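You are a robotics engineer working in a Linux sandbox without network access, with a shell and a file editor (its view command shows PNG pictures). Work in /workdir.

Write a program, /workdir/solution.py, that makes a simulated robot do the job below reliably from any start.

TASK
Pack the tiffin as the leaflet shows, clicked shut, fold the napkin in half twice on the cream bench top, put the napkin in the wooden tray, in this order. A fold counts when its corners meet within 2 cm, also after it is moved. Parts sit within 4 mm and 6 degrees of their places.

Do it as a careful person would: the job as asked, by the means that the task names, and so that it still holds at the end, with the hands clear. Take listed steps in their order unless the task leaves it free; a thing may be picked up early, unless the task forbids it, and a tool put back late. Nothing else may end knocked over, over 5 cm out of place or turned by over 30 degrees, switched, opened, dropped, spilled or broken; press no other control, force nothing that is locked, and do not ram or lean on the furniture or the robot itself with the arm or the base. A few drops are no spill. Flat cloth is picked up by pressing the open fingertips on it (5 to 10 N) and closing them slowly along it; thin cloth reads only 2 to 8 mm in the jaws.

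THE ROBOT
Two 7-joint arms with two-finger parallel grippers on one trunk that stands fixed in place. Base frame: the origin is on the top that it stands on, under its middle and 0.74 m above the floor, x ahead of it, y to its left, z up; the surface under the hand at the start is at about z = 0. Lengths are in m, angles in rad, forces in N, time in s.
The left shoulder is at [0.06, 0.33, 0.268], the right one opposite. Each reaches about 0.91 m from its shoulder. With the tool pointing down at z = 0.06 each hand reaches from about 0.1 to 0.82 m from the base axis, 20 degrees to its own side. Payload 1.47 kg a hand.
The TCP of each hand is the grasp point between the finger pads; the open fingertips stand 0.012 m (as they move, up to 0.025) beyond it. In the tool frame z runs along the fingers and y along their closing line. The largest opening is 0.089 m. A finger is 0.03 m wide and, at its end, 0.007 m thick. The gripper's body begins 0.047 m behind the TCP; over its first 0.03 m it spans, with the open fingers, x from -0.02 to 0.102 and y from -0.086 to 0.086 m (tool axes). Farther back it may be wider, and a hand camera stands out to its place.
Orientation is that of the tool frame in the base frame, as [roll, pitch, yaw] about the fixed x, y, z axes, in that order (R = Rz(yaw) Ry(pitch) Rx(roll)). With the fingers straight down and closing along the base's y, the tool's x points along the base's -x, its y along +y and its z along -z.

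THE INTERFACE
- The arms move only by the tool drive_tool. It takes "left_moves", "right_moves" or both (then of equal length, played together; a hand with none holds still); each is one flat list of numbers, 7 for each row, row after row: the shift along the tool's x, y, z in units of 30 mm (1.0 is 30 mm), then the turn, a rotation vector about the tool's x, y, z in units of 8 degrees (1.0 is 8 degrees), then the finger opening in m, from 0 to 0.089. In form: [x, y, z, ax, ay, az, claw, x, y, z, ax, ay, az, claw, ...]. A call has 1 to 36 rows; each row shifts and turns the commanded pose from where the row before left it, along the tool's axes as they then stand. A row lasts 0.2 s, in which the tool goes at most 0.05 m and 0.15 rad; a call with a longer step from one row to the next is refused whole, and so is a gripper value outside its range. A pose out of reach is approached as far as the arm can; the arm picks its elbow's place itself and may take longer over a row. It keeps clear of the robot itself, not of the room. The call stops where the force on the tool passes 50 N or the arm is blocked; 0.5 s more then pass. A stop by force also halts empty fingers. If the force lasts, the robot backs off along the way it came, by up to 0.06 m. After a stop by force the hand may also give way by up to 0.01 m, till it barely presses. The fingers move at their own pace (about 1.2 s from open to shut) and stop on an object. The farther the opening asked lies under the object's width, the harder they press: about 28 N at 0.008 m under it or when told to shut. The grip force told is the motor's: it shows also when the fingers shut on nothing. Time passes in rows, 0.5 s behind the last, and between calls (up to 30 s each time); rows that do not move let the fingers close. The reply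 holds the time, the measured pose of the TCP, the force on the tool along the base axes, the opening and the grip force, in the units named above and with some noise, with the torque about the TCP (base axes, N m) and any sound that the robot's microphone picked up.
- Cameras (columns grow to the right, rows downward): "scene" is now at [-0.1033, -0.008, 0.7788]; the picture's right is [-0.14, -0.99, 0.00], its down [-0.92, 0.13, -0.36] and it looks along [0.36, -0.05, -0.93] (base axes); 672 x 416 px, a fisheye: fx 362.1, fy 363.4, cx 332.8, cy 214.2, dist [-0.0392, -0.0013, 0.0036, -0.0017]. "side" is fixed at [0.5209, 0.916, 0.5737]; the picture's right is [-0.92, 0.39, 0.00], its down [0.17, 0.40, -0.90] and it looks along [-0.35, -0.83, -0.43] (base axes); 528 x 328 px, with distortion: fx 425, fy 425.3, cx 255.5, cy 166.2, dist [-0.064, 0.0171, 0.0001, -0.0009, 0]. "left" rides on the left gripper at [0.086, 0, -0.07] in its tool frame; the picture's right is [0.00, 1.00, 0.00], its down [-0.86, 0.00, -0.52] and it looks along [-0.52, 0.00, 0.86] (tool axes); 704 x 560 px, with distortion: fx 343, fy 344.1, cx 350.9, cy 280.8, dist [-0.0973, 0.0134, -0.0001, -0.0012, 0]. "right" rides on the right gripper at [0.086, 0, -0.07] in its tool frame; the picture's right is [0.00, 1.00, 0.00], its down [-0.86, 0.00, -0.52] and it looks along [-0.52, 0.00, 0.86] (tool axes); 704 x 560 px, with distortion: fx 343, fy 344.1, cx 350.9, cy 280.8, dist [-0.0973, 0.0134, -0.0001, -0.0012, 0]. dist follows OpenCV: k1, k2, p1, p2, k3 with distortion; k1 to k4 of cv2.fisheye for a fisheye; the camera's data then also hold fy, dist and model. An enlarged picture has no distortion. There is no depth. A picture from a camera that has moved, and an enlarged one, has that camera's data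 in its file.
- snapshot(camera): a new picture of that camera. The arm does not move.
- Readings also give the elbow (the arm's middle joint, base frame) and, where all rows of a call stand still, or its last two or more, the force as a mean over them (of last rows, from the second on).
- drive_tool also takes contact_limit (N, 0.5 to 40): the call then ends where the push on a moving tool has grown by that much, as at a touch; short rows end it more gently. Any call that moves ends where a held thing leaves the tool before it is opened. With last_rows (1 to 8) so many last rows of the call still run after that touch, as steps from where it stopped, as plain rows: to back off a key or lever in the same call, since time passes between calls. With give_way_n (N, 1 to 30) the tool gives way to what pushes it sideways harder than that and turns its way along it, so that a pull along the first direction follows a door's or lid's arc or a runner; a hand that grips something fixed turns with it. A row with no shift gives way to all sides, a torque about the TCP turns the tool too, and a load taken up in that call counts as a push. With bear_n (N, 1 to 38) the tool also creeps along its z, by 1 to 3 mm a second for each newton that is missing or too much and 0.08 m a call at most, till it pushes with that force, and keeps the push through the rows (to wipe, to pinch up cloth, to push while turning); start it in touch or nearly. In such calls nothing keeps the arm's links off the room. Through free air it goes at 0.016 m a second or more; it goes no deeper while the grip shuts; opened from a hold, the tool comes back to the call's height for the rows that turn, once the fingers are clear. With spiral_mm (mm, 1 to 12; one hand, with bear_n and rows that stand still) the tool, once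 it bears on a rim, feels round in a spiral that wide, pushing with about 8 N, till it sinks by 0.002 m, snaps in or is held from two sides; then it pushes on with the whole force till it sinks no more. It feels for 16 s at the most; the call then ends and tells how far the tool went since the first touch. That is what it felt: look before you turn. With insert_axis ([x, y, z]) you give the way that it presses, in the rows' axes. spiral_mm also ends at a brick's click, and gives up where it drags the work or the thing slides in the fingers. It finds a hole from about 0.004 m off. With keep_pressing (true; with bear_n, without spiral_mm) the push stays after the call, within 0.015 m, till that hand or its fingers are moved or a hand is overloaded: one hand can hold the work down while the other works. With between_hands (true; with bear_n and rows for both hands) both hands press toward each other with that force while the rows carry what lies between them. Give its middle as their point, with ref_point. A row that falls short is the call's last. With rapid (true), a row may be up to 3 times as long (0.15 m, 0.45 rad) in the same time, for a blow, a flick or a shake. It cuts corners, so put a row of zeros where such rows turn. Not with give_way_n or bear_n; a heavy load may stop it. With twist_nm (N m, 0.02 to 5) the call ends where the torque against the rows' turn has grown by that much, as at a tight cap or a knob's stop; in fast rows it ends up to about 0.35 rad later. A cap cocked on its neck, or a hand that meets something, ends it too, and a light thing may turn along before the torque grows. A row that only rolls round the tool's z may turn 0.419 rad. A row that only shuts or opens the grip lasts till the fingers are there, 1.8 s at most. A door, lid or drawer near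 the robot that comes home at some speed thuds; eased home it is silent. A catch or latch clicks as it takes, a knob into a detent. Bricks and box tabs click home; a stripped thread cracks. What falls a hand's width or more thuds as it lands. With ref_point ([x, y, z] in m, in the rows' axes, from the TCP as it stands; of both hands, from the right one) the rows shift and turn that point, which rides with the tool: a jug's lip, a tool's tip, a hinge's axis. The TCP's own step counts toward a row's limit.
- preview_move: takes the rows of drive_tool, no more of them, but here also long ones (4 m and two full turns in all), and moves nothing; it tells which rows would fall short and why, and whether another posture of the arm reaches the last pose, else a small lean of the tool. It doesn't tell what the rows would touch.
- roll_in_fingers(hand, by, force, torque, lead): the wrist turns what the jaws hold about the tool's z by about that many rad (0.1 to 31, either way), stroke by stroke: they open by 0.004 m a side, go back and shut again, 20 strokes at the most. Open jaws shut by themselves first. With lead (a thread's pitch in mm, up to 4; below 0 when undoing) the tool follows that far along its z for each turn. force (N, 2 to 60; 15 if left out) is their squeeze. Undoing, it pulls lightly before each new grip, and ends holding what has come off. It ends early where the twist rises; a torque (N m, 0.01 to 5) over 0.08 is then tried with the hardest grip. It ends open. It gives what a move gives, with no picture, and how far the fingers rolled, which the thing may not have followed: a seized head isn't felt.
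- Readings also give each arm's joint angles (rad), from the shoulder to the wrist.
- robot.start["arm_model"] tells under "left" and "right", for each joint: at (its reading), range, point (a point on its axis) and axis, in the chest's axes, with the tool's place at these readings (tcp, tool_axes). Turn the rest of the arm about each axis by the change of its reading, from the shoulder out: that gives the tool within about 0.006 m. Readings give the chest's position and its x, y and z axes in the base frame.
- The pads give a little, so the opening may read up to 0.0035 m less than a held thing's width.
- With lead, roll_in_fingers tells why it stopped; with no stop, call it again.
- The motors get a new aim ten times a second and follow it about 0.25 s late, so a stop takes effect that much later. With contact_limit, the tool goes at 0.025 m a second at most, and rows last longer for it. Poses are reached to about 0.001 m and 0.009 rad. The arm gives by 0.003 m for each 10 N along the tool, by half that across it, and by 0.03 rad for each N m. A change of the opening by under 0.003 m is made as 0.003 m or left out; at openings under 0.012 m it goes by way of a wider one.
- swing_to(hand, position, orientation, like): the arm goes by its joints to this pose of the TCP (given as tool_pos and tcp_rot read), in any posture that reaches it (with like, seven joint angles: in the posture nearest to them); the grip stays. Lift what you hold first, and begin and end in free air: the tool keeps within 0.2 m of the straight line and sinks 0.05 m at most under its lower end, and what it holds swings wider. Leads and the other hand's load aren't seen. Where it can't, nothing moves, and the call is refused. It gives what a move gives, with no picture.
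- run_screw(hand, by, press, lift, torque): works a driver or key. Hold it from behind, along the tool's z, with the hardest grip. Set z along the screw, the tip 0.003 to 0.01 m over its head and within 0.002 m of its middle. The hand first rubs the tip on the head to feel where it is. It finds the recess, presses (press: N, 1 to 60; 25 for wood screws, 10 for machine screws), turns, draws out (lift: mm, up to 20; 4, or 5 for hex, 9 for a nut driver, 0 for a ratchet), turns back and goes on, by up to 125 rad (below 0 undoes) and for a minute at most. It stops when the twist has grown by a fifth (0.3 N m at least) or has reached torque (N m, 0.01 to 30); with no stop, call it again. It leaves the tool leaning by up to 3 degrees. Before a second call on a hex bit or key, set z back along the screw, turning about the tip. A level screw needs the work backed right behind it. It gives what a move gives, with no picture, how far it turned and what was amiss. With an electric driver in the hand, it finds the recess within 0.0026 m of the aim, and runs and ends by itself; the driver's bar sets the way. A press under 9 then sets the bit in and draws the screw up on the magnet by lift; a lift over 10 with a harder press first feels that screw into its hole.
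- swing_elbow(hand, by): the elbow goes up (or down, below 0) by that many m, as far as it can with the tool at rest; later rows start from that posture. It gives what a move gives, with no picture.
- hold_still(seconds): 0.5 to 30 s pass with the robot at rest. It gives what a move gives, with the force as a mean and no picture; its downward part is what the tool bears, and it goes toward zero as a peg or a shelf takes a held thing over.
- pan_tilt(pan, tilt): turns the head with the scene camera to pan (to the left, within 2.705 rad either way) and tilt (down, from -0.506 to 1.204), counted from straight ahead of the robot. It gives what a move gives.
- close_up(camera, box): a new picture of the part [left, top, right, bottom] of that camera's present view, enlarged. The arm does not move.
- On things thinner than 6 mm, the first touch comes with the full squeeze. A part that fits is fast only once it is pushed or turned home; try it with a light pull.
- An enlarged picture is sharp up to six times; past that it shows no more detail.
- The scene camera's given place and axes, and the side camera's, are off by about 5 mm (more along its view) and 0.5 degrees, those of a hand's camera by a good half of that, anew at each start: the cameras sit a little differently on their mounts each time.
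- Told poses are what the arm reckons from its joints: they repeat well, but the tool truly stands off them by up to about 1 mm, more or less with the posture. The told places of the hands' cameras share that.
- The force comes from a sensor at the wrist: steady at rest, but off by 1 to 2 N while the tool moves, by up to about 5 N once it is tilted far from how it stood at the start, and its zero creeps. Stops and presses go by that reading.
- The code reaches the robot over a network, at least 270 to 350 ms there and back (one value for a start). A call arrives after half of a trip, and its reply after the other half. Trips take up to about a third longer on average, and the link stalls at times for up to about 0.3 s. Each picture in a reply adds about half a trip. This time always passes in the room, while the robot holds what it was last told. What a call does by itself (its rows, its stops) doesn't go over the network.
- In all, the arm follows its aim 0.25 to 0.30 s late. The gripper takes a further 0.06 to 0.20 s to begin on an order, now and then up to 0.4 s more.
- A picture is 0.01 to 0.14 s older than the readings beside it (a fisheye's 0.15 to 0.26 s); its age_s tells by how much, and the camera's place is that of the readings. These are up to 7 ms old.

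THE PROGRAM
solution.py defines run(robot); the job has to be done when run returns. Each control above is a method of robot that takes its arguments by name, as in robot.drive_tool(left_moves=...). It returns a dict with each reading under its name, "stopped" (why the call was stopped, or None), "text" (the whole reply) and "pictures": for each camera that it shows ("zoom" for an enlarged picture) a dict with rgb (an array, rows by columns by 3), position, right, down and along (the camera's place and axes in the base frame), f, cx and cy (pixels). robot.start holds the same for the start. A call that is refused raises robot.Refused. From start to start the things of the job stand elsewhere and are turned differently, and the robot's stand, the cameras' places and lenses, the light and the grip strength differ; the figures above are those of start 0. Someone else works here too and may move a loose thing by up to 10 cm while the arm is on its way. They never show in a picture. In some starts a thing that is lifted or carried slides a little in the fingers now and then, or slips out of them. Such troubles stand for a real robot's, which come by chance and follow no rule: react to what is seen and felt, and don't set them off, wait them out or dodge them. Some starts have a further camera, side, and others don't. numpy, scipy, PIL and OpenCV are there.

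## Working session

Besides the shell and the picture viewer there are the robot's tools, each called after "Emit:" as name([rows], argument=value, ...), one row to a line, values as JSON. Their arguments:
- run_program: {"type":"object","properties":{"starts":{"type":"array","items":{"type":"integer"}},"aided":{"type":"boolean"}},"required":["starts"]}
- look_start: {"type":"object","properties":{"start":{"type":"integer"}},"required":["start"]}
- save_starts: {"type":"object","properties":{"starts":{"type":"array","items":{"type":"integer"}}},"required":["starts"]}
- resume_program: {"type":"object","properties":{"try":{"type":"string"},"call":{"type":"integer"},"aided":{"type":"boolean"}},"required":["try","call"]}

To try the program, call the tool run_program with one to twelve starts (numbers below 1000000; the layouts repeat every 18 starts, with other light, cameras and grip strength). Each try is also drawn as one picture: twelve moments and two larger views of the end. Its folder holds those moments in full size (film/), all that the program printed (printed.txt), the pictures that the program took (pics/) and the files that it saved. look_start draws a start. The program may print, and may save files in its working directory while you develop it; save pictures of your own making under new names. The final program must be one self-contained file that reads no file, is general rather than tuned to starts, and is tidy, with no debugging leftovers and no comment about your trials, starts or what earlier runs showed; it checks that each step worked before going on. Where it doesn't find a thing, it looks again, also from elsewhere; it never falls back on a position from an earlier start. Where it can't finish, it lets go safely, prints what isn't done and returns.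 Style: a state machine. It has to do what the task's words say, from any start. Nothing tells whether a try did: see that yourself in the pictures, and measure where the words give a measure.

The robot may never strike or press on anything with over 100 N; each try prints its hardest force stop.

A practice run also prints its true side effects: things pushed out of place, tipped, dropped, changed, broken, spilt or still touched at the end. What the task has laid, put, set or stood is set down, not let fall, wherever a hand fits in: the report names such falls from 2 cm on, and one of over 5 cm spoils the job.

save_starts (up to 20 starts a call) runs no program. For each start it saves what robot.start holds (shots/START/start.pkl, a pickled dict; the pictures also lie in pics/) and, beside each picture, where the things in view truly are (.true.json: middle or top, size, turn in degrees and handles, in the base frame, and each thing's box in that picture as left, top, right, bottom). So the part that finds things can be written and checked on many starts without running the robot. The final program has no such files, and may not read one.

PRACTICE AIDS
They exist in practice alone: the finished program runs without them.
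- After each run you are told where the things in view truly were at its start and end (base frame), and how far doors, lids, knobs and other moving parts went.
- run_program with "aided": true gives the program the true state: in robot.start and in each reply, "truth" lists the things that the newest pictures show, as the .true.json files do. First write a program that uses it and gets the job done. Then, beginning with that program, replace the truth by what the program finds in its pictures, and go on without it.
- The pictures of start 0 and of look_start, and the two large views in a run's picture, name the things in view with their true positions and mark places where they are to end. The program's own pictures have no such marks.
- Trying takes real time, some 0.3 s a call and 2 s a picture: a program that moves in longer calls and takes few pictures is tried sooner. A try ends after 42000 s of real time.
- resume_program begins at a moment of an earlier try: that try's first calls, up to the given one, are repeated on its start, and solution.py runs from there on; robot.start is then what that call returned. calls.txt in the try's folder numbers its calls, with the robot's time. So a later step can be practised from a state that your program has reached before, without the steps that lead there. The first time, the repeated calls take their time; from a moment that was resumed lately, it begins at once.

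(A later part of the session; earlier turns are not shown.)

View /workdir/v/m.png

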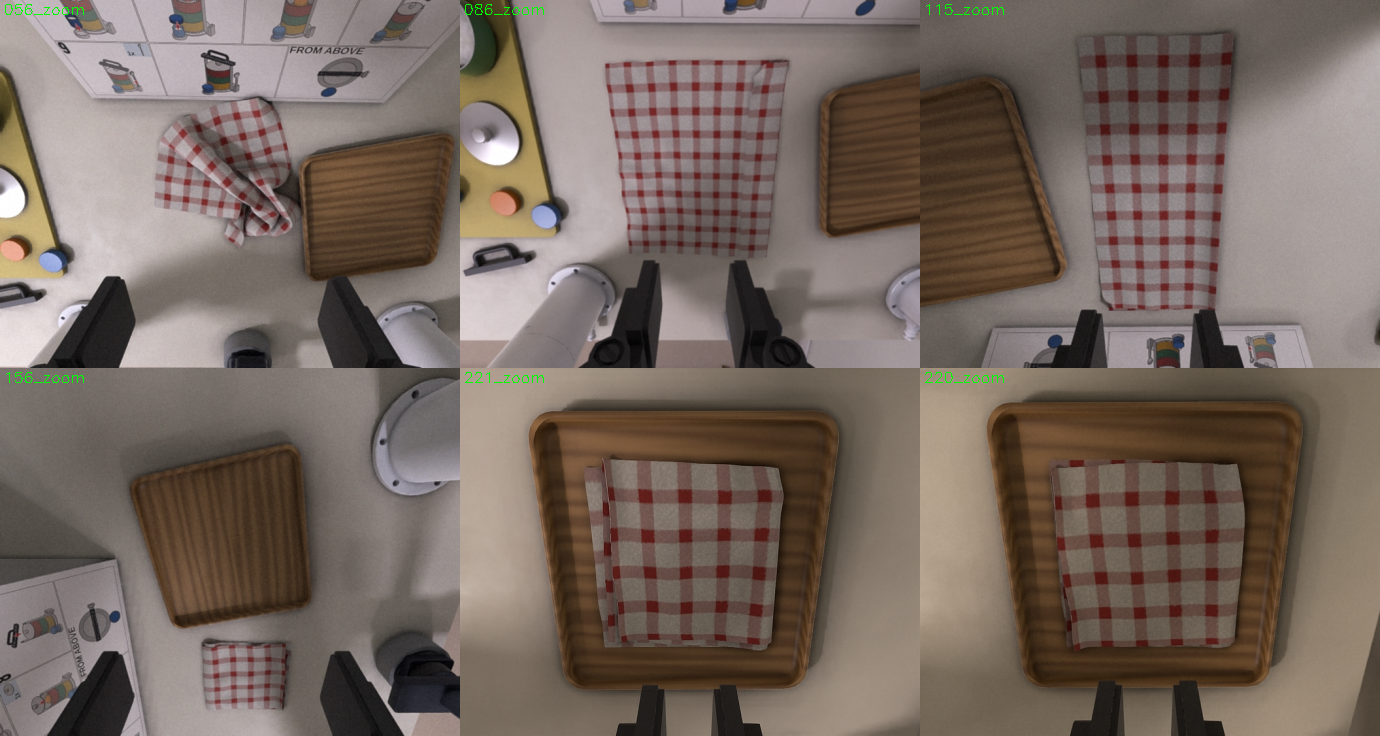

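```bash
cd /workdir && cat dev/x_job.py dev/fake.py dev/off.py dev/job.sh; tail -12 runs/125_start53/log.txt | cut -c1-200; tail -12 runs/125_start53/calls.txt | cut -c1-260; ls runs/125_start53/*.pkl
```

```text
import pickle, traceback
def hook(job, robot):
    m, e, k, p, f = job.mover, job.eyes, job.scout, job.packer, job.folder
    s = Spy(m, robot); log = open('log.txt', 'a')
    def true_carrier():
        t = s.t['tiffin carrier']; return upright([*t['centre'][:2], t['foot_top_z'][0]], t['yaw'] * DEG) @ shift([-0.011, 0.022, 0])
    def note(tag, *a):
        a = list(a)
        try:
            if tag in ('find', 'confirm', 'seat'):
                part, frame = a[:2]; t = s.t[{'cover': 'steel cover', 'handle': 'carrying handle', 'spoon': 'tiffin spoon', 'carrier': 'carrying handle'}.get(part.name, part.name)]
                if frame is not None:
                    own = {'handle': 0.0185 * Z, 'carrier': 0.0185 * Z, 'spoon': (0.005, 0, 0.053)}.get(part.name) if part.name in ('handle', 'spoon', 'carrier') else part.height / 2 * Z
                    frame = mm(apply(frame, own) - t['centre'])
                a[:2] = part.name, frame
                if tag == 'seat': a += ['true', mm(apply(inverse(true_carrier()), t['centre']) - part.seat), t['tilt']]
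            if tag == 'check': d = inverse(true_carrier()) @ a[0]; a[0] = (mm(place_of(d)[:2]), round(float(yaw_of(d) / DEG), 1))
            if tag in ('strip', 'quarter'):
                c = apply(inverse(f.hem if tag == 'strip' else f.quarter), np.array(s.t['napkin']['own_corners']))
                a += ['true', str(mm(c)).replace(' ', ''), *([mm(spread(c))] if tag == 'quarter' else [])]
        except KeyError: a = [x.name if hasattr(x, 'name') else mm(place_of(x)) if getattr(x, 'shape', 0) == (4, 4) else x for x in a]
        if tag == 'STATE':
            a += ['call', BASE[0] + s.n]
            pickle.dump(dict(state=a[0], room=m.room.__dict__, mounts=e.mounts, whites=e.whites, carrier=k.carrier, places=k.places, seated=k.seated, tried=p.tried, clicked=p.clicked, waiting=[q.name for q in job.waiting], spreads=job.spreads, to_do=job.to_do, aims=[(q.aim, q.opening) for q in m.arms],
                             folder={n: ([(c.pose, c.hems, c.score) for c in v] if n == 'tops' and v else v) for n, v in f.__dict__.items() if n in ('middle', 'hem', 'tops', 'sense', 'quarter', 'splays')}), open(f'st_{BASE[0] + s.n}.pkl', 'wb'))
        print(f'{getattr(s, "time", 0):.0f}', tag, *a, file=log, flush=True)
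    k.note = p.note = m.note = f.note = job.note = note
    return s
BASE = [0]
def revive(job, path):
    m, e, k, p, f = job.mover, job.eyes, job.scout, job.packer, job.folder
    d = pickle.load(open(path, 'rb')); m.room.__dict__.update(d['room']); e.mounts, e.whites = d['mounts'], d['whites']; k.carrier, k.places, k.seated = d['carrier'], d['places'], d['seated']
    p.tried, p.clicked = d.get('tried', {}), d.get('clicked', set()); job.waiting = [NAMED[n] for n in d.get('waiting', [n.name for n in PARTS if n.name not in k.seated])]; job.spreads = d.get('spreads', 0)
    job.to_do = d.get('to_do', job.to_do); f.__dict__.update(d.get('folder', {}))
    if f.tops: f.tops = [Corner(*c) for c in f.tops]
    for arm, (aim, opening) in zip(m.arms, d.get('aims', [])): arm.aim, arm.opening = aim, opening
    return d.get('state')
def mend_start(robot):
    st = dict(pickle.load(open(f'/workdir/shots/{START % 18}/start.pkl', 'rb'))); st.update({k: v for k, v in robot.start.items() if k not in ('pictures', 'truth')})
    st['truth'] = robot.start.get('truth', []); robot.start = st
RESUME = {}
def run(robot):
    try:
        if START in RESUME:
            assert robot.start['time_s'] > 1, 'resume driver on a fresh start'
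            r, call, *more = RESUME[START]; mend_start(robot); job = Job(robot); BASE[0] = call; hook(job, robot)
            state = revive(job, f'/workdir/runs/{r:03d}_start{START}/' + (more[0] if more else f'st_{call}.pkl')); job.eyes.look('left'); job.eyes.look('right')
            job.run(getattr(job, more[1] if more[1:] else state))
        else: job = Job(robot); hook(job, robot); job.run(job.survey)
    except Exception: print(traceback.format_exc()[-700:])
# kinematic stand-in for the robot: python3 fake.py START [RUN] runs ../solution.py's run() without physics
import sys, pickle, glob, json, os, time, numpy as np
from scipy.spatial.transform import Rotation
S = int(sys.argv[1]); os.makedirs(f'/tmp/fk/{int(sys.argv[2]) if len(sys.argv) > 2 else 0:03d}_start{S}', exist_ok=True)
os.chdir(f'/tmp/fk/{int(sys.argv[2]) if len(sys.argv) > 2 else 0:03d}_start{S}')
G = {}; exec(compile(open('/workdir/solution.py').read(), 'solution.py', 'exec'), G)
class Fake:
    class Refused(Exception): pass
    def __init__(self, edits={}):
        self.start = pickle.load(open(f'/workdir/shots/{S % 18}/start.pkl', 'rb')); self.pics = self.start['pictures']; t = {}
        for f in glob.glob(f'/workdir/shots/{S % 18}/pics/*.true.json'):
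            for k in json.load(open(f))['things']: t[k['name']] = k
        for n, d in edits.items(): t[n].update(d)
        self.start['truth'] = self.truth = list(t.values()); self.arms = {n: G['Arm'](n, self.start) for n in ('left', 'right')}; self.t = 0; self.n = 0
    def reply(self, stopped=None, pics={}):
        r = dict(stopped=stopped, text='', pictures=pics, time_s=self.t, truth=self.truth); self.n += 1
        for n, a in self.arms.items():
            r.update({n + '_tool_pos': a.aim[:3, 3].tolist(), n + '_tcp_rot': Rotation.from_matrix(a.aim[:3, :3]).as_euler('xyz').tolist(), n + '_joint angles': a.joints.tolist(), n + '_force': [0, 0, 0], n + '_torque': [0, 0, 0], n + '_grip_width': max(a.opening, 0.002)})
        return r
    def drive_tool(self, **k):
        for n, a in self.arms.items():
            for row in np.reshape(k.get(n + '_moves', []), (-1, 7)):
                if np.linalg.norm(row[:3]) * 0.03 > 0.05 or np.linalg.norm(row[3:6]) * 8 * np.pi / 180 > 0.15 or not 0 <= row[6] <= 0.089: raise self.Refused(f'row {row}')
                a.aim = a.aim @ G['shift'](row[:3] * 0.03) @ G['spin'](row[3:6] * 8 * np.pi / 180); a.opening = row[6]
                j, ok = a.solve(a.aim[None], a.joints[None]); a.joints = j[0]; self.t += 0.2
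                if not ok[0]:
                    import inspect; who = [f'{q.function}:{q.lineno}' for q in inspect.stack() if q.function in ('trail', 'second_fold', 'release', 'pinch', 'slide', 'stow', 'travel', 'reach_for', 'pack')][0]
                    if who not in self.__dict__.setdefault('told', []): self.told.append(who); print(f'[miss {n} {who} {np.round(a.aim[:3, 3], 2)} {np.round(a.joints, 1)}]', end=' ')
        return self.reply('force on the tool changed' if 'contact_limit' in k else None)
    def swing_to(self, hand, position, orientation, like):
        a = self.arms[hand]; a.aim = G['pose'](position, Rotation.from_euler('xyz', orientation).as_matrix()); a.joints = np.array(like); self.t += 3
        return self.reply()
    def snapshot(self, camera): return self.reply(pics={camera: self.pics[camera]})
    def close_up(self, camera, box): return self.reply(pics={'zoom': self.pics[camera]})
    def __getattr__(self, name): return lambda **k: self.reply()
rb = Fake(eval(sys.argv[3]) if len(sys.argv) > 3 else {}); t0 = time.time(); G['run'](rb); print(f'\n[fake: {rb.n} calls, {rb.t:.0f} s robot, {time.time() - t0:.0f} s cpu]')
import sys; sys.path.insert(0,'dev')
from lib import *
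from tools import load
import glob, json
np.set_printoptions(precision=3,suppress=True,linewidth=200)
mm=lambda x:np.round(np.array(x)*1000).astype(int).tolist()
own=pose([0.086,0,-0.07],np.array([[0,1,0],[-0.857,0,-0.515],[-0.515,0,0.857]]).T)
def view(path):
    c=load(path); cam=pose(c['position'],np.array([c[k] for k in ('right','down','along')]).T); tool=cam@inverse(own)
    v=View(c,tool,np.zeros(6),np.zeros((0,4)),np.zeros((0,4))); v.white=bench_colour(v); return v
def zooms(run): return sorted(glob.glob(f'runs/{run}/pics/*zoom.png'))
def heap(run):
    z=zooms(run); n=[int(p[-12:-9]) for p in z]
    return z[[i for i in range(8,len(n)) if n[i]-n[i-1]>=12][0]]
def aim_point(v):
    d=v.camera[:3,2]; c=v.picture; r=v.camera[:3,:3]@np.array([(v.rgb.shape[1]/2-c['cx'])/c['f'],(v.rgb.shape[0]/2-c['cy'])/c['f'],1]); return v.eye-r*v.eye[2]/r[2]
def top(v,g):
    return v.flattened(g.grid)[0].astype(np.uint8).copy()
def px(g,p): return tuple(int(x) for x in (np.array(p)[:2]-g.grid[0,0,:2])/0.0015)
#!/bin/bash
# job.sh ['START: (run, call[, pkl, state])', ...] [extra devfile]
cd /workdir; echo "RESUME = {$1}" > /tmp/e_job.py
dev/build.sh dev/x_common.py dev/x_job.py $2 /tmp/e_job.py; python3 -c "import solution"
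REFUSED swing_to was refused: it found no way there; nothing moved [254, 38, 394] [ 0.54 -0.66  0.29  2.19  0.23  1.34 -1.45] from [216, 24, 370] [ 0.62 -0.63  0.33  2.2   0.22  1.38 -1.59]
REFUSED swing_to was refused: it found no way there; nothing moved [358, 51, 339] [ 0.26 -0.4   0.32  2.14  0.35  1.25 -1.81] from [216, 24, 370] [ 0.62 -0.63  0.33  2.2   0.22  1.38 -1.59]
REFUSED swing_to was refused: it found no way there; nothing moved [286, 29, 356] [ 0.44 -0.52  0.32  2.17  0.29  1.32 -1.7 ] from [216, 24, 370] [ 0.62 -0.63  0.33  2.2   0.22  1.38 -1.59]
REFUSED swing_to was refused: it found no way there; nothing moved [250, 25, 363] [ 0.53 -0.57  0.33  2.19  0.26  1.35 -1.65] from [216, 24, 370] [ 0.62 -0.63  0.33  2.2   0.22  1.38 -1.59]
343 STATE second_fold call 115
343 site 1 [0.1 0.3] [4, 9, 11, 13, -1000, 16]
REFUSED swing_to was refused: it found no way there; nothing moved [323, 83, 447] [ 0.38 -0.71  0.22  2.15  0.23  1.27 -1.17] from [216, 24, 370] [ 0.62 -0.63  0.33  2.2   0.22  1.38 -1.59]
REFUSED swing_to was refused: it found no way there; nothing moved [273, 47, 407] [ 0.5  -0.67  0.28  2.18  0.23  1.32 -1.38] from [216, 24, 370] [ 0.62 -0.63  0.33  2.2   0.22  1.38 -1.59]
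REFUSED swing_to was refused: it found no way there; nothing moved [245, 34, 388] [ 0.56 -0.65  0.3   2.19  0.23  1.35 -1.48] from [216, 24, 370] [ 0.62 -0.63  0.33  2.2   0.22  1.38 -1.59]
REFUSED swing_to was refused: it found no way there; nothing moved [358, 51, 339] [ 0.26 -0.4   0.32  2.14  0.35  1.25 -1.81] from [216, 24, 370] [ 0.62 -0.63  0.33  2.2   0.22  1.38 -1.59]
REFUSED swing_to was refused: it found no way there; nothing moved [286, 29, 356] [ 0.44 -0.52  0.32  2.17  0.29  1.32 -1.7 ] from [216, 24, 370] [ 0.62 -0.63  0.33  2.2   0.22  1.38 -1.59]
REFUSED swing_to was refused: it found no way there; nothing moved [250, 25, 363] [ 0.53 -0.57  0.33  2.19  0.26  1.35 -1.65] from [216, 24, 370] [ 0.62 -0.63  0.33  2.2   0.22  1.38 -1.59]
107 320.9 s drive_tool
108 322.4 s drive_tool
109 325.6 s drive_tool
110 327.4 s drive_tool
111 330.7 s drive_tool
112 336.0 s drive_tool
113 338.3 s drive_tool
114 341.4 s drive_tool
115 343.3 s swing_to
116 345.7 s snapshot
117 346.2 s snapshot
118 346.8 s snapshot
runs/125_start53/st_115.pkl
runs/125_start53/st_62.pkl
runs/125_start53/st_86.pkl
```

```bash
cd /workdir && cat src/55_pack.py
```

```text
# ------------------------------------------------------ packing the tiffin

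SPOON_LEAN = 9 * DEG
RELEASE = 0.005    # how much the fingers open to let go; there is little room for them inside a tin


def backed(frame, distance):
    return frame @ shift(-distance * Z)


def withdrawn(frame):
    """Straight up from this tool pose, or back along the fingers where they lie flatter."""
    return np.where(frame[..., 2:3, 2:3] < -0.9, raised(frame, 0.05), backed(frame, 0.05))


@dataclass
class Errand:
    """A part to be brought to one of some poses: swung to a place beside that pose, or else carried level."""
    part: object
    hold: Hold
    goals: np.ndarray
    beside: np.ndarray = None
    height: float = None    # at which it is carried, if not over everything

    @property
    def level(self):
        return self.beside is None


class Packer:
    """Picks the parts up and seats them."""

    def __init__(self, mover, eyes, scout):
        self.mover, self.eyes, self.scout, self.room = mover, eyes, scout, mover.room
        self.held = self.origin = None
        self.tried, self.clicked = {}, set()

    def overhead(self, frames, height=None):
        """The poses raised to this height, or else till they clear everything on the bench."""
        height = height or max(some[2] for tubes in self.room.tubes.values() for some in tubes) + 0.025
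        return raised(frames, height - frames[..., 2, 3])

    def lifted(self, errand, place):
        return self.overhead(place, errand.height) if errand.level else raised(place, 0.05)

    def approach(self, errand, goals):
        """The part's last poses on the way to the goals."""
        if errand.level:
            return [self.overhead(goals, errand.height), goals]
        return [goals @ shift(errand.beside), goals @ shift(errand.beside * Z), goals]

    def plan(self, errand, clearance=0.0):
        """The arm, the grasp and the posture to begin in; None if there is no way."""
        hold, place, ignore = errand.hold, self.scout.places[errand.part.name], [errand.part.name]
        picks, puts = place @ hold.grasps, errand.goals[:, None] @ hold.grasps
        opened = moved_balls(place @ shift(hold.entry) @ hold.grasps, hand_balls(hold.width + hold.slack))
        gaps = [self.room.gap(opened, ignore) * self.room.off_board(opened),
                self.room.gap(moved_balls(puts, hand_balls(hold.width + RELEASE)), ignore)]
        merits = hold.merits + sum(np.where(gap > 0, np.minimum(gap, 0.012), -np.inf) for gap in gaps)
        merits = merits - 0.002 * abs(wrap(yaw_of(puts) - yaw_of(picks))) - 0.0005 * abs(yaw_of(picks))
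        ranked = np.argsort(-merits, axis=None)[:np.isfinite(merits).sum()]
        for first in range(0, min(len(ranked), 1500), 300):
            goal, grasp = np.divmod(ranked[first:first + 300], len(picks))
            ways = [[backed(picks[grasp], 0.08), picks[grasp], self.lifted(errand, place) @ hold.grasps[grasp]],
                    [frames @ hold.grasps[grasp] for frames in self.approach(errand, errand.goals[goal])]
                    + [withdrawn(puts[goal, grasp])]]
            choice = self.mover.choose([sum(ways, [])] if errand.level else ways, hold.width + RELEASE,
                                       merits[goal, grasp], ignore, clearance)
            if choice:
                return choice[0], hold.grasps[grasp[choice[1]]], choice[2]
        return None

    def take(self, errand, plan=None):
        """Picks the part up in a way that suits the errand. Gives the arm."""
        mover, scout, part, width = self.mover, self.scout, errand.part, errand.hold.width
        plan = plan or self.plan(errand)
        if not plan:
            errand.hold.slack = 0.007
            plan = self.plan(errand)
        if not plan:
            raise Setback(f'the hands find no way to move the {part.name}')
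        arm, grasp, posture = plan
        self.note('plan', arm.name, round(yaw_of(scout.places[part.name] @ grasp) / DEG), np.round(posture, 1))
        mover.rest(mover.other(arm))
        mover.travel(arm, backed(scout.places[part.name] @ grasp, 0.08), posture)
        mover.grip(arm, width + errand.hold.slack)
        mover.go(arm, backed(scout.confirm(arm, part) @ grasp, 0.04), step=0.02)
        place = scout.confirm(arm, part)
        entry = place @ shift(errand.hold.entry) @ grasp
        mover.go(arm, backed(entry, 0.04))
        mover.feel(arm, entry, 5, 0.004)
        if apart(arm.pose, entry) > 0.005:
            self.note('met', mm(place_of(inverse(entry) @ arm.pose)), np.round(arm.force, 1), mm(place_of(grasp))); self.eyes.look(arm.name)
            raise Setback(f'the fingers met something on the way to the {part.name}')
        if any(errand.hold.entry):
            mover.go(arm, shift(place_of(place @ grasp - entry)) @ arm.aim, step=0.002)
        mover.grip(arm, max(width - 0.009, 0))
        self.note('grip', arm.width, np.round(1000 * (place_of(arm.pose) - place_of(place @ grasp)), 1), np.round(arm.force, 1))
        if not max(width - 0.004, 0.001) < arm.width < width + 0.003:
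            raise Setback(f'the fingers did not get the {part.name}')
        self.grasp(arm, part, place)
        self.origin = part, place, arm.joints
        scout.forget(part)
        mover.lift(arm, 0.02 if errand.level else 0.05, step=0.008)
        return arm

    def grasp(self, arm, part, frame):
        self.held = inverse(arm.pose) @ frame
        arm.load = moved_balls(self.held, part.balls)

    def measure_held(self, arm, part):
        """Sees how the part sits in the fingers now."""
        frame = arm.pose @ self.held
        view = self.scout.picture_of(arm, part, frame)
        sighting, merit = best_fit([view], [Sighting(part.shape, frame, part.loose, held=True)], 0.004, step=0.001)
        self.note('held', np.round(1000 * (place_of(sighting.pose) - place_of(frame)), 1), np.round(spin_of(sighting.pose @ inverse(frame)) / DEG, 1), round(float(merit), 2))
        if merit > 0.3:
            self.grasp(arm, part, sighting.pose)

    def skim(self, arm, goal, least=None):
        """Carries the part straight to the tool's goal, and no higher than the things on the bench call for."""
        loose = [self.room.tubes[part.name][0][2] for part in PARTS[:8] if part.name in self.scout.places]
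        least = least or max(loose, default=0.02) + 0.01
        ends = np.array([arm.aim, goal]) @ self.held
        way = np.array(in_pieces([self.overhead(ends, least) @ inverse(self.held)], 0.02, 0.12)[0])
        rises, balls = np.arange(0, 0.2, 0.01), np.vstack([hand_balls(arm.width), arm.load])
        needed = ((self.room.gap(moved_balls(raised(way[:, None], rises), balls)) < 0.012) * (rises + 0.01)).max(1)
        needed[-1] = ends[1, 2, 3] - least
        steps = np.arange(len(way))
        heights = (needed - 0.03 * np.maximum(abs(steps[:, None] - steps) - 1, 0)).max(1)
        self.note('skim', mm(least), mm(heights))
        self.mover.go(arm, *raised(way, heights), goal, step=0.025)

    def carry(self, arm, errand):
        """Brings the held part near the first goal that the arm can follow down. Gives its number."""
        mover, width = self.mover, arm.width + RELEASE
        way = [frames @ inverse(self.held) for frames in self.approach(errand, errand.goals)]
        start = self.lifted(errand, arm.aim @ self.held) @ inverse(self.held) if errand.level else arm.aim
        laden = errand.level or mover.plan(arm, [start, way[0]], width, posture=arm.joints)[0] > 0
        load, arm.load = arm.load, arm.load[:0]
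        gaps, postures = mover.plan(arm, [start] + way, width, posture=arm.joints)[0] * laden, None
        if not (errand.level or (gaps > 0).any()):
            gaps, postures = mover.plan(arm, way, width)
        arm.load = load
        merits = np.minimum(gaps, 0.012) - 0.002 * abs(wrap(yaw_of(way[0]) - yaw_of(arm.aim)))
        best = best_of(gaps, merits, f'the arm cannot bring the {errand.part.name} there')
        self.note('carry', errand.level, postures is None)
        if errand.level:
            self.skim(arm, way[0][best], errand.height)
        elif postures is None:
            mover.go(arm, way[0][best], step=0.025)
        else:
            mover.travel(arm, way[0][best], postures[best])
        return best

    def let_go(self, arm):
        self.mover.grip(arm, min(max(arm.width + RELEASE, 0.012), OPEN))
        arm.load, self.held = arm.load[:0], None
        self.mover.go(arm, withdrawn(arm.aim), step=0.012)

    def put_back(self, arm):
        """Sets the held part down where it was taken, or else on what lies below it."""
        part, place, posture = self.origin
        goal = place @ inverse(self.held)
        with suppress(FellShort):
            self.mover.go(arm, self.overhead(arm.aim @ self.held) @ inverse(self.held), step=0.015)
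        try:
            above = raised(goal, 0.06)
            self.mover.travel(arm, above, arm.solve(above[None], posture[None])[0][0])
            self.scout.record(part, place)
        finally:
            self.mover.feel(arm, raised(arm.aim, -(arm.aim @ self.held)[2, 3] - 0.005), 4, 0.005)

    def set_down(self, errand, plan=None):
        """Moves the part to one of the errand's goals on the board. Gives that pose."""
        arm = self.take(errand, plan)
        goal = errand.goals[self.carry(arm, errand)]
        self.measure_held(arm, errand.part)
        self.mover.go(arm, raised(goal, 0.015) @ inverse(self.held), step=0.015)
        self.mover.feel(arm, raised(goal, -0.004) @ inverse(self.held), 3)
        self.note('down', mm(place_of(arm.pose @ self.held) - place_of(goal)))
        self.let_go(arm)
        return goal

    def on_board(self, yaws):
        x, y, yaw = choices((0.05, 0.1, 0), (-0.05, 0.03), yaws)
        return self.room.board @ upright(vector(x, y, BOARD_TOP), yaw)

    def stand_handle(self):
        """Sets the lying handle on the board so steeply that it tips onto its bar, or first where that can be done."""
        scout, start = self.scout, self.scout.places['handle']
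        steep = self.on_board(ROUND[::2]) @ shift(0.004 * Z) @ turn(X, 25 * DEG)
        stand = Errand(HANDLE, HANDLE.by_legs(), steep, vector(0, 0.02, 0.04))
        errand, plan = stand, self.plan(stand)
        for site in self.on_board(np.array([90, 60, 120, 30, 150, 0, 180]) * DEG) @ LYING:
            if plan:
                break
            scout.record(HANDLE, site)
            suits = self.plan(stand, 0.002)
            scout.record(HANDLE, start)
            errand = Errand(HANDLE, HANDLE.by_end(), site[None], 0.04 * Y)
            plan = suits and self.plan(errand)
        scout.search([HANDLE], place_of(self.set_down(errand, plan)))

    def seats(self, part):
        middle = part.seat.copy()
        if part.base in self.scout.seated:
            middle[:2] = self.scout.seated[part.base][:2, 3]
        return upright(middle, part.symmetry)

    def errand(self, part):
        return Errand(part, part.hold(), self.scout.carrier @ self.seats(part), part.beside)

    def line_up(self, arm, part):
        """Brings the held part over its seat, as both are seen now. Gives the seat."""
        mover, scout = self.mover, self.scout
        for _ in range(3):
            errand = self.errand(part)
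            seat = self.tried[part.name] = self.seats(part)[self.carry(arm, errand)]
            if errand.level:
                mover.go(arm, arm.aim @ shift(-0.04 * X))
            if scout.check_carrier(arm):
                scout.sight_slot(arm) if part is SPOON else self.measure_held(arm, part)
                way = self.approach(errand, scout.carrier @ seat)[:-1]
                mover.go(arm, *[frame @ inverse(self.held) for frame in way], step=0.015)
                return seat
            mover.lift(arm, 0.1)
            scout.seek_carrier([self.eyes.look(arm.name)], *(place_of(scout.carrier) + side for side in (-0.2, 0.2)))
        raise Setback('the carrier is not to be seen')

    def sight_base(self, arm, part, goal):
        """The part's goal, set right by a close look at what it goes on."""
        base = NAMED[part.base]
        guess = raised(goal, base.seat[2] - part.seat[2])
        self.mover.go(arm, raised(goal, 0.035 if part.is_lid else 0.06) @ inverse(self.held), step=0.015)
        frame = self.scout.match(base, [self.scout.picture_of(arm, base, guess)], [guess], 0.006)
        self.measure_held(arm, part)
        self.note('confirm', base, frame, self.scout.last, None if frame is None else np.round(1000 * (place_of(frame) - place_of(goal)), 1))
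        return goal if frame is None else shift((place_of(frame) - place_of(goal))[:2]) @ goal

    def lower(self, arm, part, goal):
        """Lowers the tool to the goal, and feels for the fit if the part lands on a rim. Tells whether it got there."""
        mover = self.mover
        off = lambda: np.round(1000 * (place_of(arm.pose) - place_of(goal)), 1)
        over = 0.014
        if not mover.feel(arm, raised(goal, over), 6, 0.005):
            self.note('hover', off())
            mover.line_up(arm, goal)
            mover.feel(arm, raised(arm.aim, -over - 0.004), 4)
        self.note('touch', off(), np.round(arm.force, 1), mover.heard)
        if arm.pose[2, 3] > goal[2, 3] + over + 0.005:
            raise Setback(f'the {part.name} met something on its way down')
        for search in ({}, {'spiral_mm': 3}, {'spiral_mm': 6}):
            if arm.pose[2, 3] > goal[2, 3] + 0.0025:
                mover.rows({arm: [(arm.aim, arm.opening)] * 5}, bear_n=5, insert_axis=(-arm.aim[2, :3]).tolist(), **search)
                self.note('borne', search, off(), np.round(arm.force, 1), mover.heard)
        if arm.pose[2, 3] > goal[2, 3] + 0.004:
            return False
        if part.is_lid and norm(place_of(arm.pose - goal)[:2]) > 0.0015:
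            mover.go(arm, raised(goal, 0.002), step=0.001)
            self.note('centred', off())
        return True

    def thread(self, arm, seat):
        """Slides one corner of the leaning spoon into the slot, and the rest after it. Tells whether it went in."""
        mover, lean = self.mover, np.sign((seat @ inverse(self.held))[:3, 2] @ seat[:3, 1]) * SPOON_LEAN

        def tool(across, along, height, share=1.0):
            offset = vector(across, along * np.sign(lean), height)
            return seat @ shift(offset) @ turn(X, share * lean) @ inverse(self.held)

        mouth = SLOT_TOP - SPOON.seat[2]
        off = lambda: (np.round(1000 * place_of(inverse(seat) @ arm.pose @ self.held), 1), np.round(arm.force, 1))
        for reach in (0.002, 0.0035):
            mover.go(arm, tool(-reach, 0.0025, mouth + 0.013), step=0.01)
            mover.line_up(arm, arm.aim)
            mover.feel(arm, shift(-0.017 * Z) @ arm.aim, 2.5, 0.0015)
            self.note('touch', *off(), round(np.arccos(-arm.pose[2, 2]) / DEG))
            start, first = arm.aim, tool(-reach, 0.0025, 0)
            sweep = [(-reach, 0.0025)] * 3 + [(across, 0.0025) for across in np.linspace(-reach, reach + 0.0015, 11)]
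            sweep += [(reach + 0.0005, along) for along in np.linspace(0.0025, -0.002, 8)]
            mover.rows({arm: [(shift(place_of(tool(*point, 0) - first)) @ start, arm.opening) for point in sweep]},
                       bear_n=3, insert_axis=(-arm.aim[2, :3]).tolist())
            self.note('swept', *off())
            tip = place_of(inverse(seat) @ arm.aim @ self.held)
            mover.go(arm, tool(tip[0], 0, tip[2], 0), step=0.002)
            self.note('upright', *off())
            mover.feel(arm, shift(-(tip[2] + 0.002) * Z) @ arm.aim, 6, 0.003)
            self.note('in', *off())
            if (inverse(seat) @ arm.pose @ self.held)[2, 3] < 0.016:
                return True
            mover.lift(arm, 0.02, step=0.005)
        return False

    def touch_top(self, arm, lid, frame):
        """Sets the lowest edge of the fingertips on the middle of the lid."""
        self.mover.grip(arm, 0.014)
        edge = shift(np.clip(arm.aim[2, 0] / 10, -0.006, 0.006) * X)
        top = by_tips(shift(apply(frame, lid.height * Z)) @ turn_of(arm.aim) @ edge, 0.014)
        self.mover.go(arm, raised(top, 0.008), step=0.015)
        self.mover.line_up(arm, top)
        self.mover.feel(arm, raised(arm.aim, -0.013), 3)
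        self.note('top', np.round(1000 * (place_of(arm.pose) - place_of(top)), 1))

    def clear_off(self, arm):
        """Raises the empty hand, whose fingertips may have borne on something."""
        with suppress(Slipped):
            self.mover.lift(arm, 0.01, step=0.005)
        self.mover.lift(arm, max(self.overhead(arm.aim)[2, 3] - arm.aim[2, 3], 0.005))

    def centre_pickle(self, arm, lid):
        """Slides the pickle pot, which stands loose, to the middle by the fingertips on its lid."""
        for _ in range(3):
            frame, step = self.scout.pickle_astray(arm)
            self.note('astray', np.round(1000 * step, 1))
            if norm(step) < 0.0016:
                return
            self.touch_top(arm, lid, frame)
            slide = [(shift(share * step) @ arm.aim, arm.opening) for share in (0, 0, 0, 0, 0.25, 0.5, 0.75, 1, 1, 1)]
            self.mover.rows({arm: slide}, bear_n=4, insert_axis=(-arm.aim[2, :3]).tolist())
            self.clear_off(arm)

    def pack(self, part):
        """Takes the part to its seat, and sees that it sits there."""
        mover, scout = self.mover, self.scout
        if part.name in self.tried and (part.name not in scout.places or part.name in self.clicked):
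            scout.find_carrier_again(mover.left)
            if scout.check_seat(mover.left, part, self.tried[part.name], part.name in self.clicked or not part.clicks):
                return
            if part.name in self.clicked:
                raise Setback(f'the {part.name} clicked, but is not seen in its place')
        if part.name not in scout.places:
            scout.find_spoon() if part is SPOON else scout.search([part])
        for _ in range(4):
            if part is HANDLE and scout.places[part.name][2, 2] < 0.9:
                self.stand_handle()
        arm = self.take(self.errand(part))
        seat = self.line_up(arm, part)
        goal = self.sight_base(arm, part, scout.carrier @ seat) if part.base else scout.carrier @ seat
        home = self.thread(arm, goal) if part is SPOON else self.lower(arm, part, goal @ inverse(self.held))
        if part is HANDLE:
            home = mover.push(arm)
        goal = arm.pose @ self.held
        self.let_go(arm)
        if home and part.is_lid:
            self.touch_top(arm, part, goal)
            home = mover.push(arm)
        if home and part.clicks:
            self.clicked.add(part.name)
        self.clear_off(arm)
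        if home and part.name == 'pickle lid':
            self.centre_pickle(arm, part)
        if not scout.check_seat(arm, part, seat, home):
            raise Setback(f'the {part.name} does not sit in its place')

    def draw_out(self, cloth):
        """Takes the empty carrier by a post and draws it out from under the cloth, no farther than needed."""
        mover, start = self.mover, self.scout.carrier
        x, y, yaw = choices(np.arange(0.27, 0.39, 0.01), np.arange(0, 0.1, 0.01), np.arange(-60, 61, 15) * DEG)
        sites = upright(vector(x, start[1, 3] + y), yaw_of(start) + yaw)
        points = apply(sites, FOOTPRINT)
        room = np.minimum(self.room.free_top(points, ['carrier']), cloth.query(points[..., :2])[0] - 0.006).min(1)
        merits = 5 * np.minimum(room, 0.016) - apart(sites, start) - 0.04 * abs(yaw)
        site, post, side = choices(np.argsort(-merits)[:20], (0, 1), np.array([90, -90, 60, -60, 120, -120]) * DEG)
        grasps = by_tips(shift(POSTS[post] + (POST_SHOULDER - 0.03) * Z) @ pointing(side), 2 * POST_RADIUS)
        way = [raised(start @ grasps, 0.07), start @ grasps, sites[site] @ grasps, raised(sites[site] @ grasps, 0.07)]
        choice = mover.choose([way], 0.04, merits[site] + 0.02 * abs(np.sin(side)), ['carrier'])
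        if not choice:
            raise Setback('the hands find no way to move the carrier')
        arm, best, posture = choice
        above, pick, put, _ = (frames[best] for frames in way)
        self.note('draw', arm.name, mm(place_of(sites[site[best]] - start)), round(yaw[site[best]] / DEG), mm(room[site[best]]))
        mover.rest(mover.other(arm))
        mover.travel(arm, above, posture)
        mover.grip(arm, 0.04)
        if not self.scout.check_carrier(arm) or mover.feel(arm, pick, 5, 0.005):
            raise Setback('the carrier is no longer where it was')
        mover.grip(arm, 0)
        self.note('grip', arm.width)
        if arm.width > POST_RADIUS:
            mover.go(arm, raised(pick, 0.002), raised(put, 0.002), put, step=0.008)
            self.scout.record_carrier(sites[site[best]])
        mover.grip(arm, 0.03)
        mover.lift(arm, 0.07)

    def park(self):
        """Carries the tiffin to the board, turned so that a hand can put the spoon in."""
        scout, start, seat = self.scout, self.scout.carrier, self.scout.seated['handle']
        x, y, yaw = choices((0.07, 0.02), (0.04, -0.01), ROUND)
        sites = self.room.board @ upright(vector(x, y, BOARD_TOP), yaw)
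        turns = [abs(wrap(yaw_of(sites) - yaw)) for yaw in (yaw_of(scout.places['spoon']) + np.pi, yaw_of(start))]
        for site in sites[np.argsort(turns[0] + 0.3 * turns[1] - 15 * (x + y))]:
            scout.record_carrier(site)
            suits = self.plan(self.errand(SPOON), 0.001)
            scout.record_carrier(start)
            scout.record(TIFFIN, start @ seat)
            errand = Errand(TIFFIN, TIFFIN.hold(), site[None] @ seat, height=POST_SHOULDER + 0.03)
            plan = suits and self.plan(errand)
            if plan:
                self.note('site', mm(place_of(site)), round(yaw_of(site) / DEG))
                return scout.record_carrier(self.set_down(errand, plan) @ inverse(seat))
        raise Setback('the hands find no way to move the tiffin')
```

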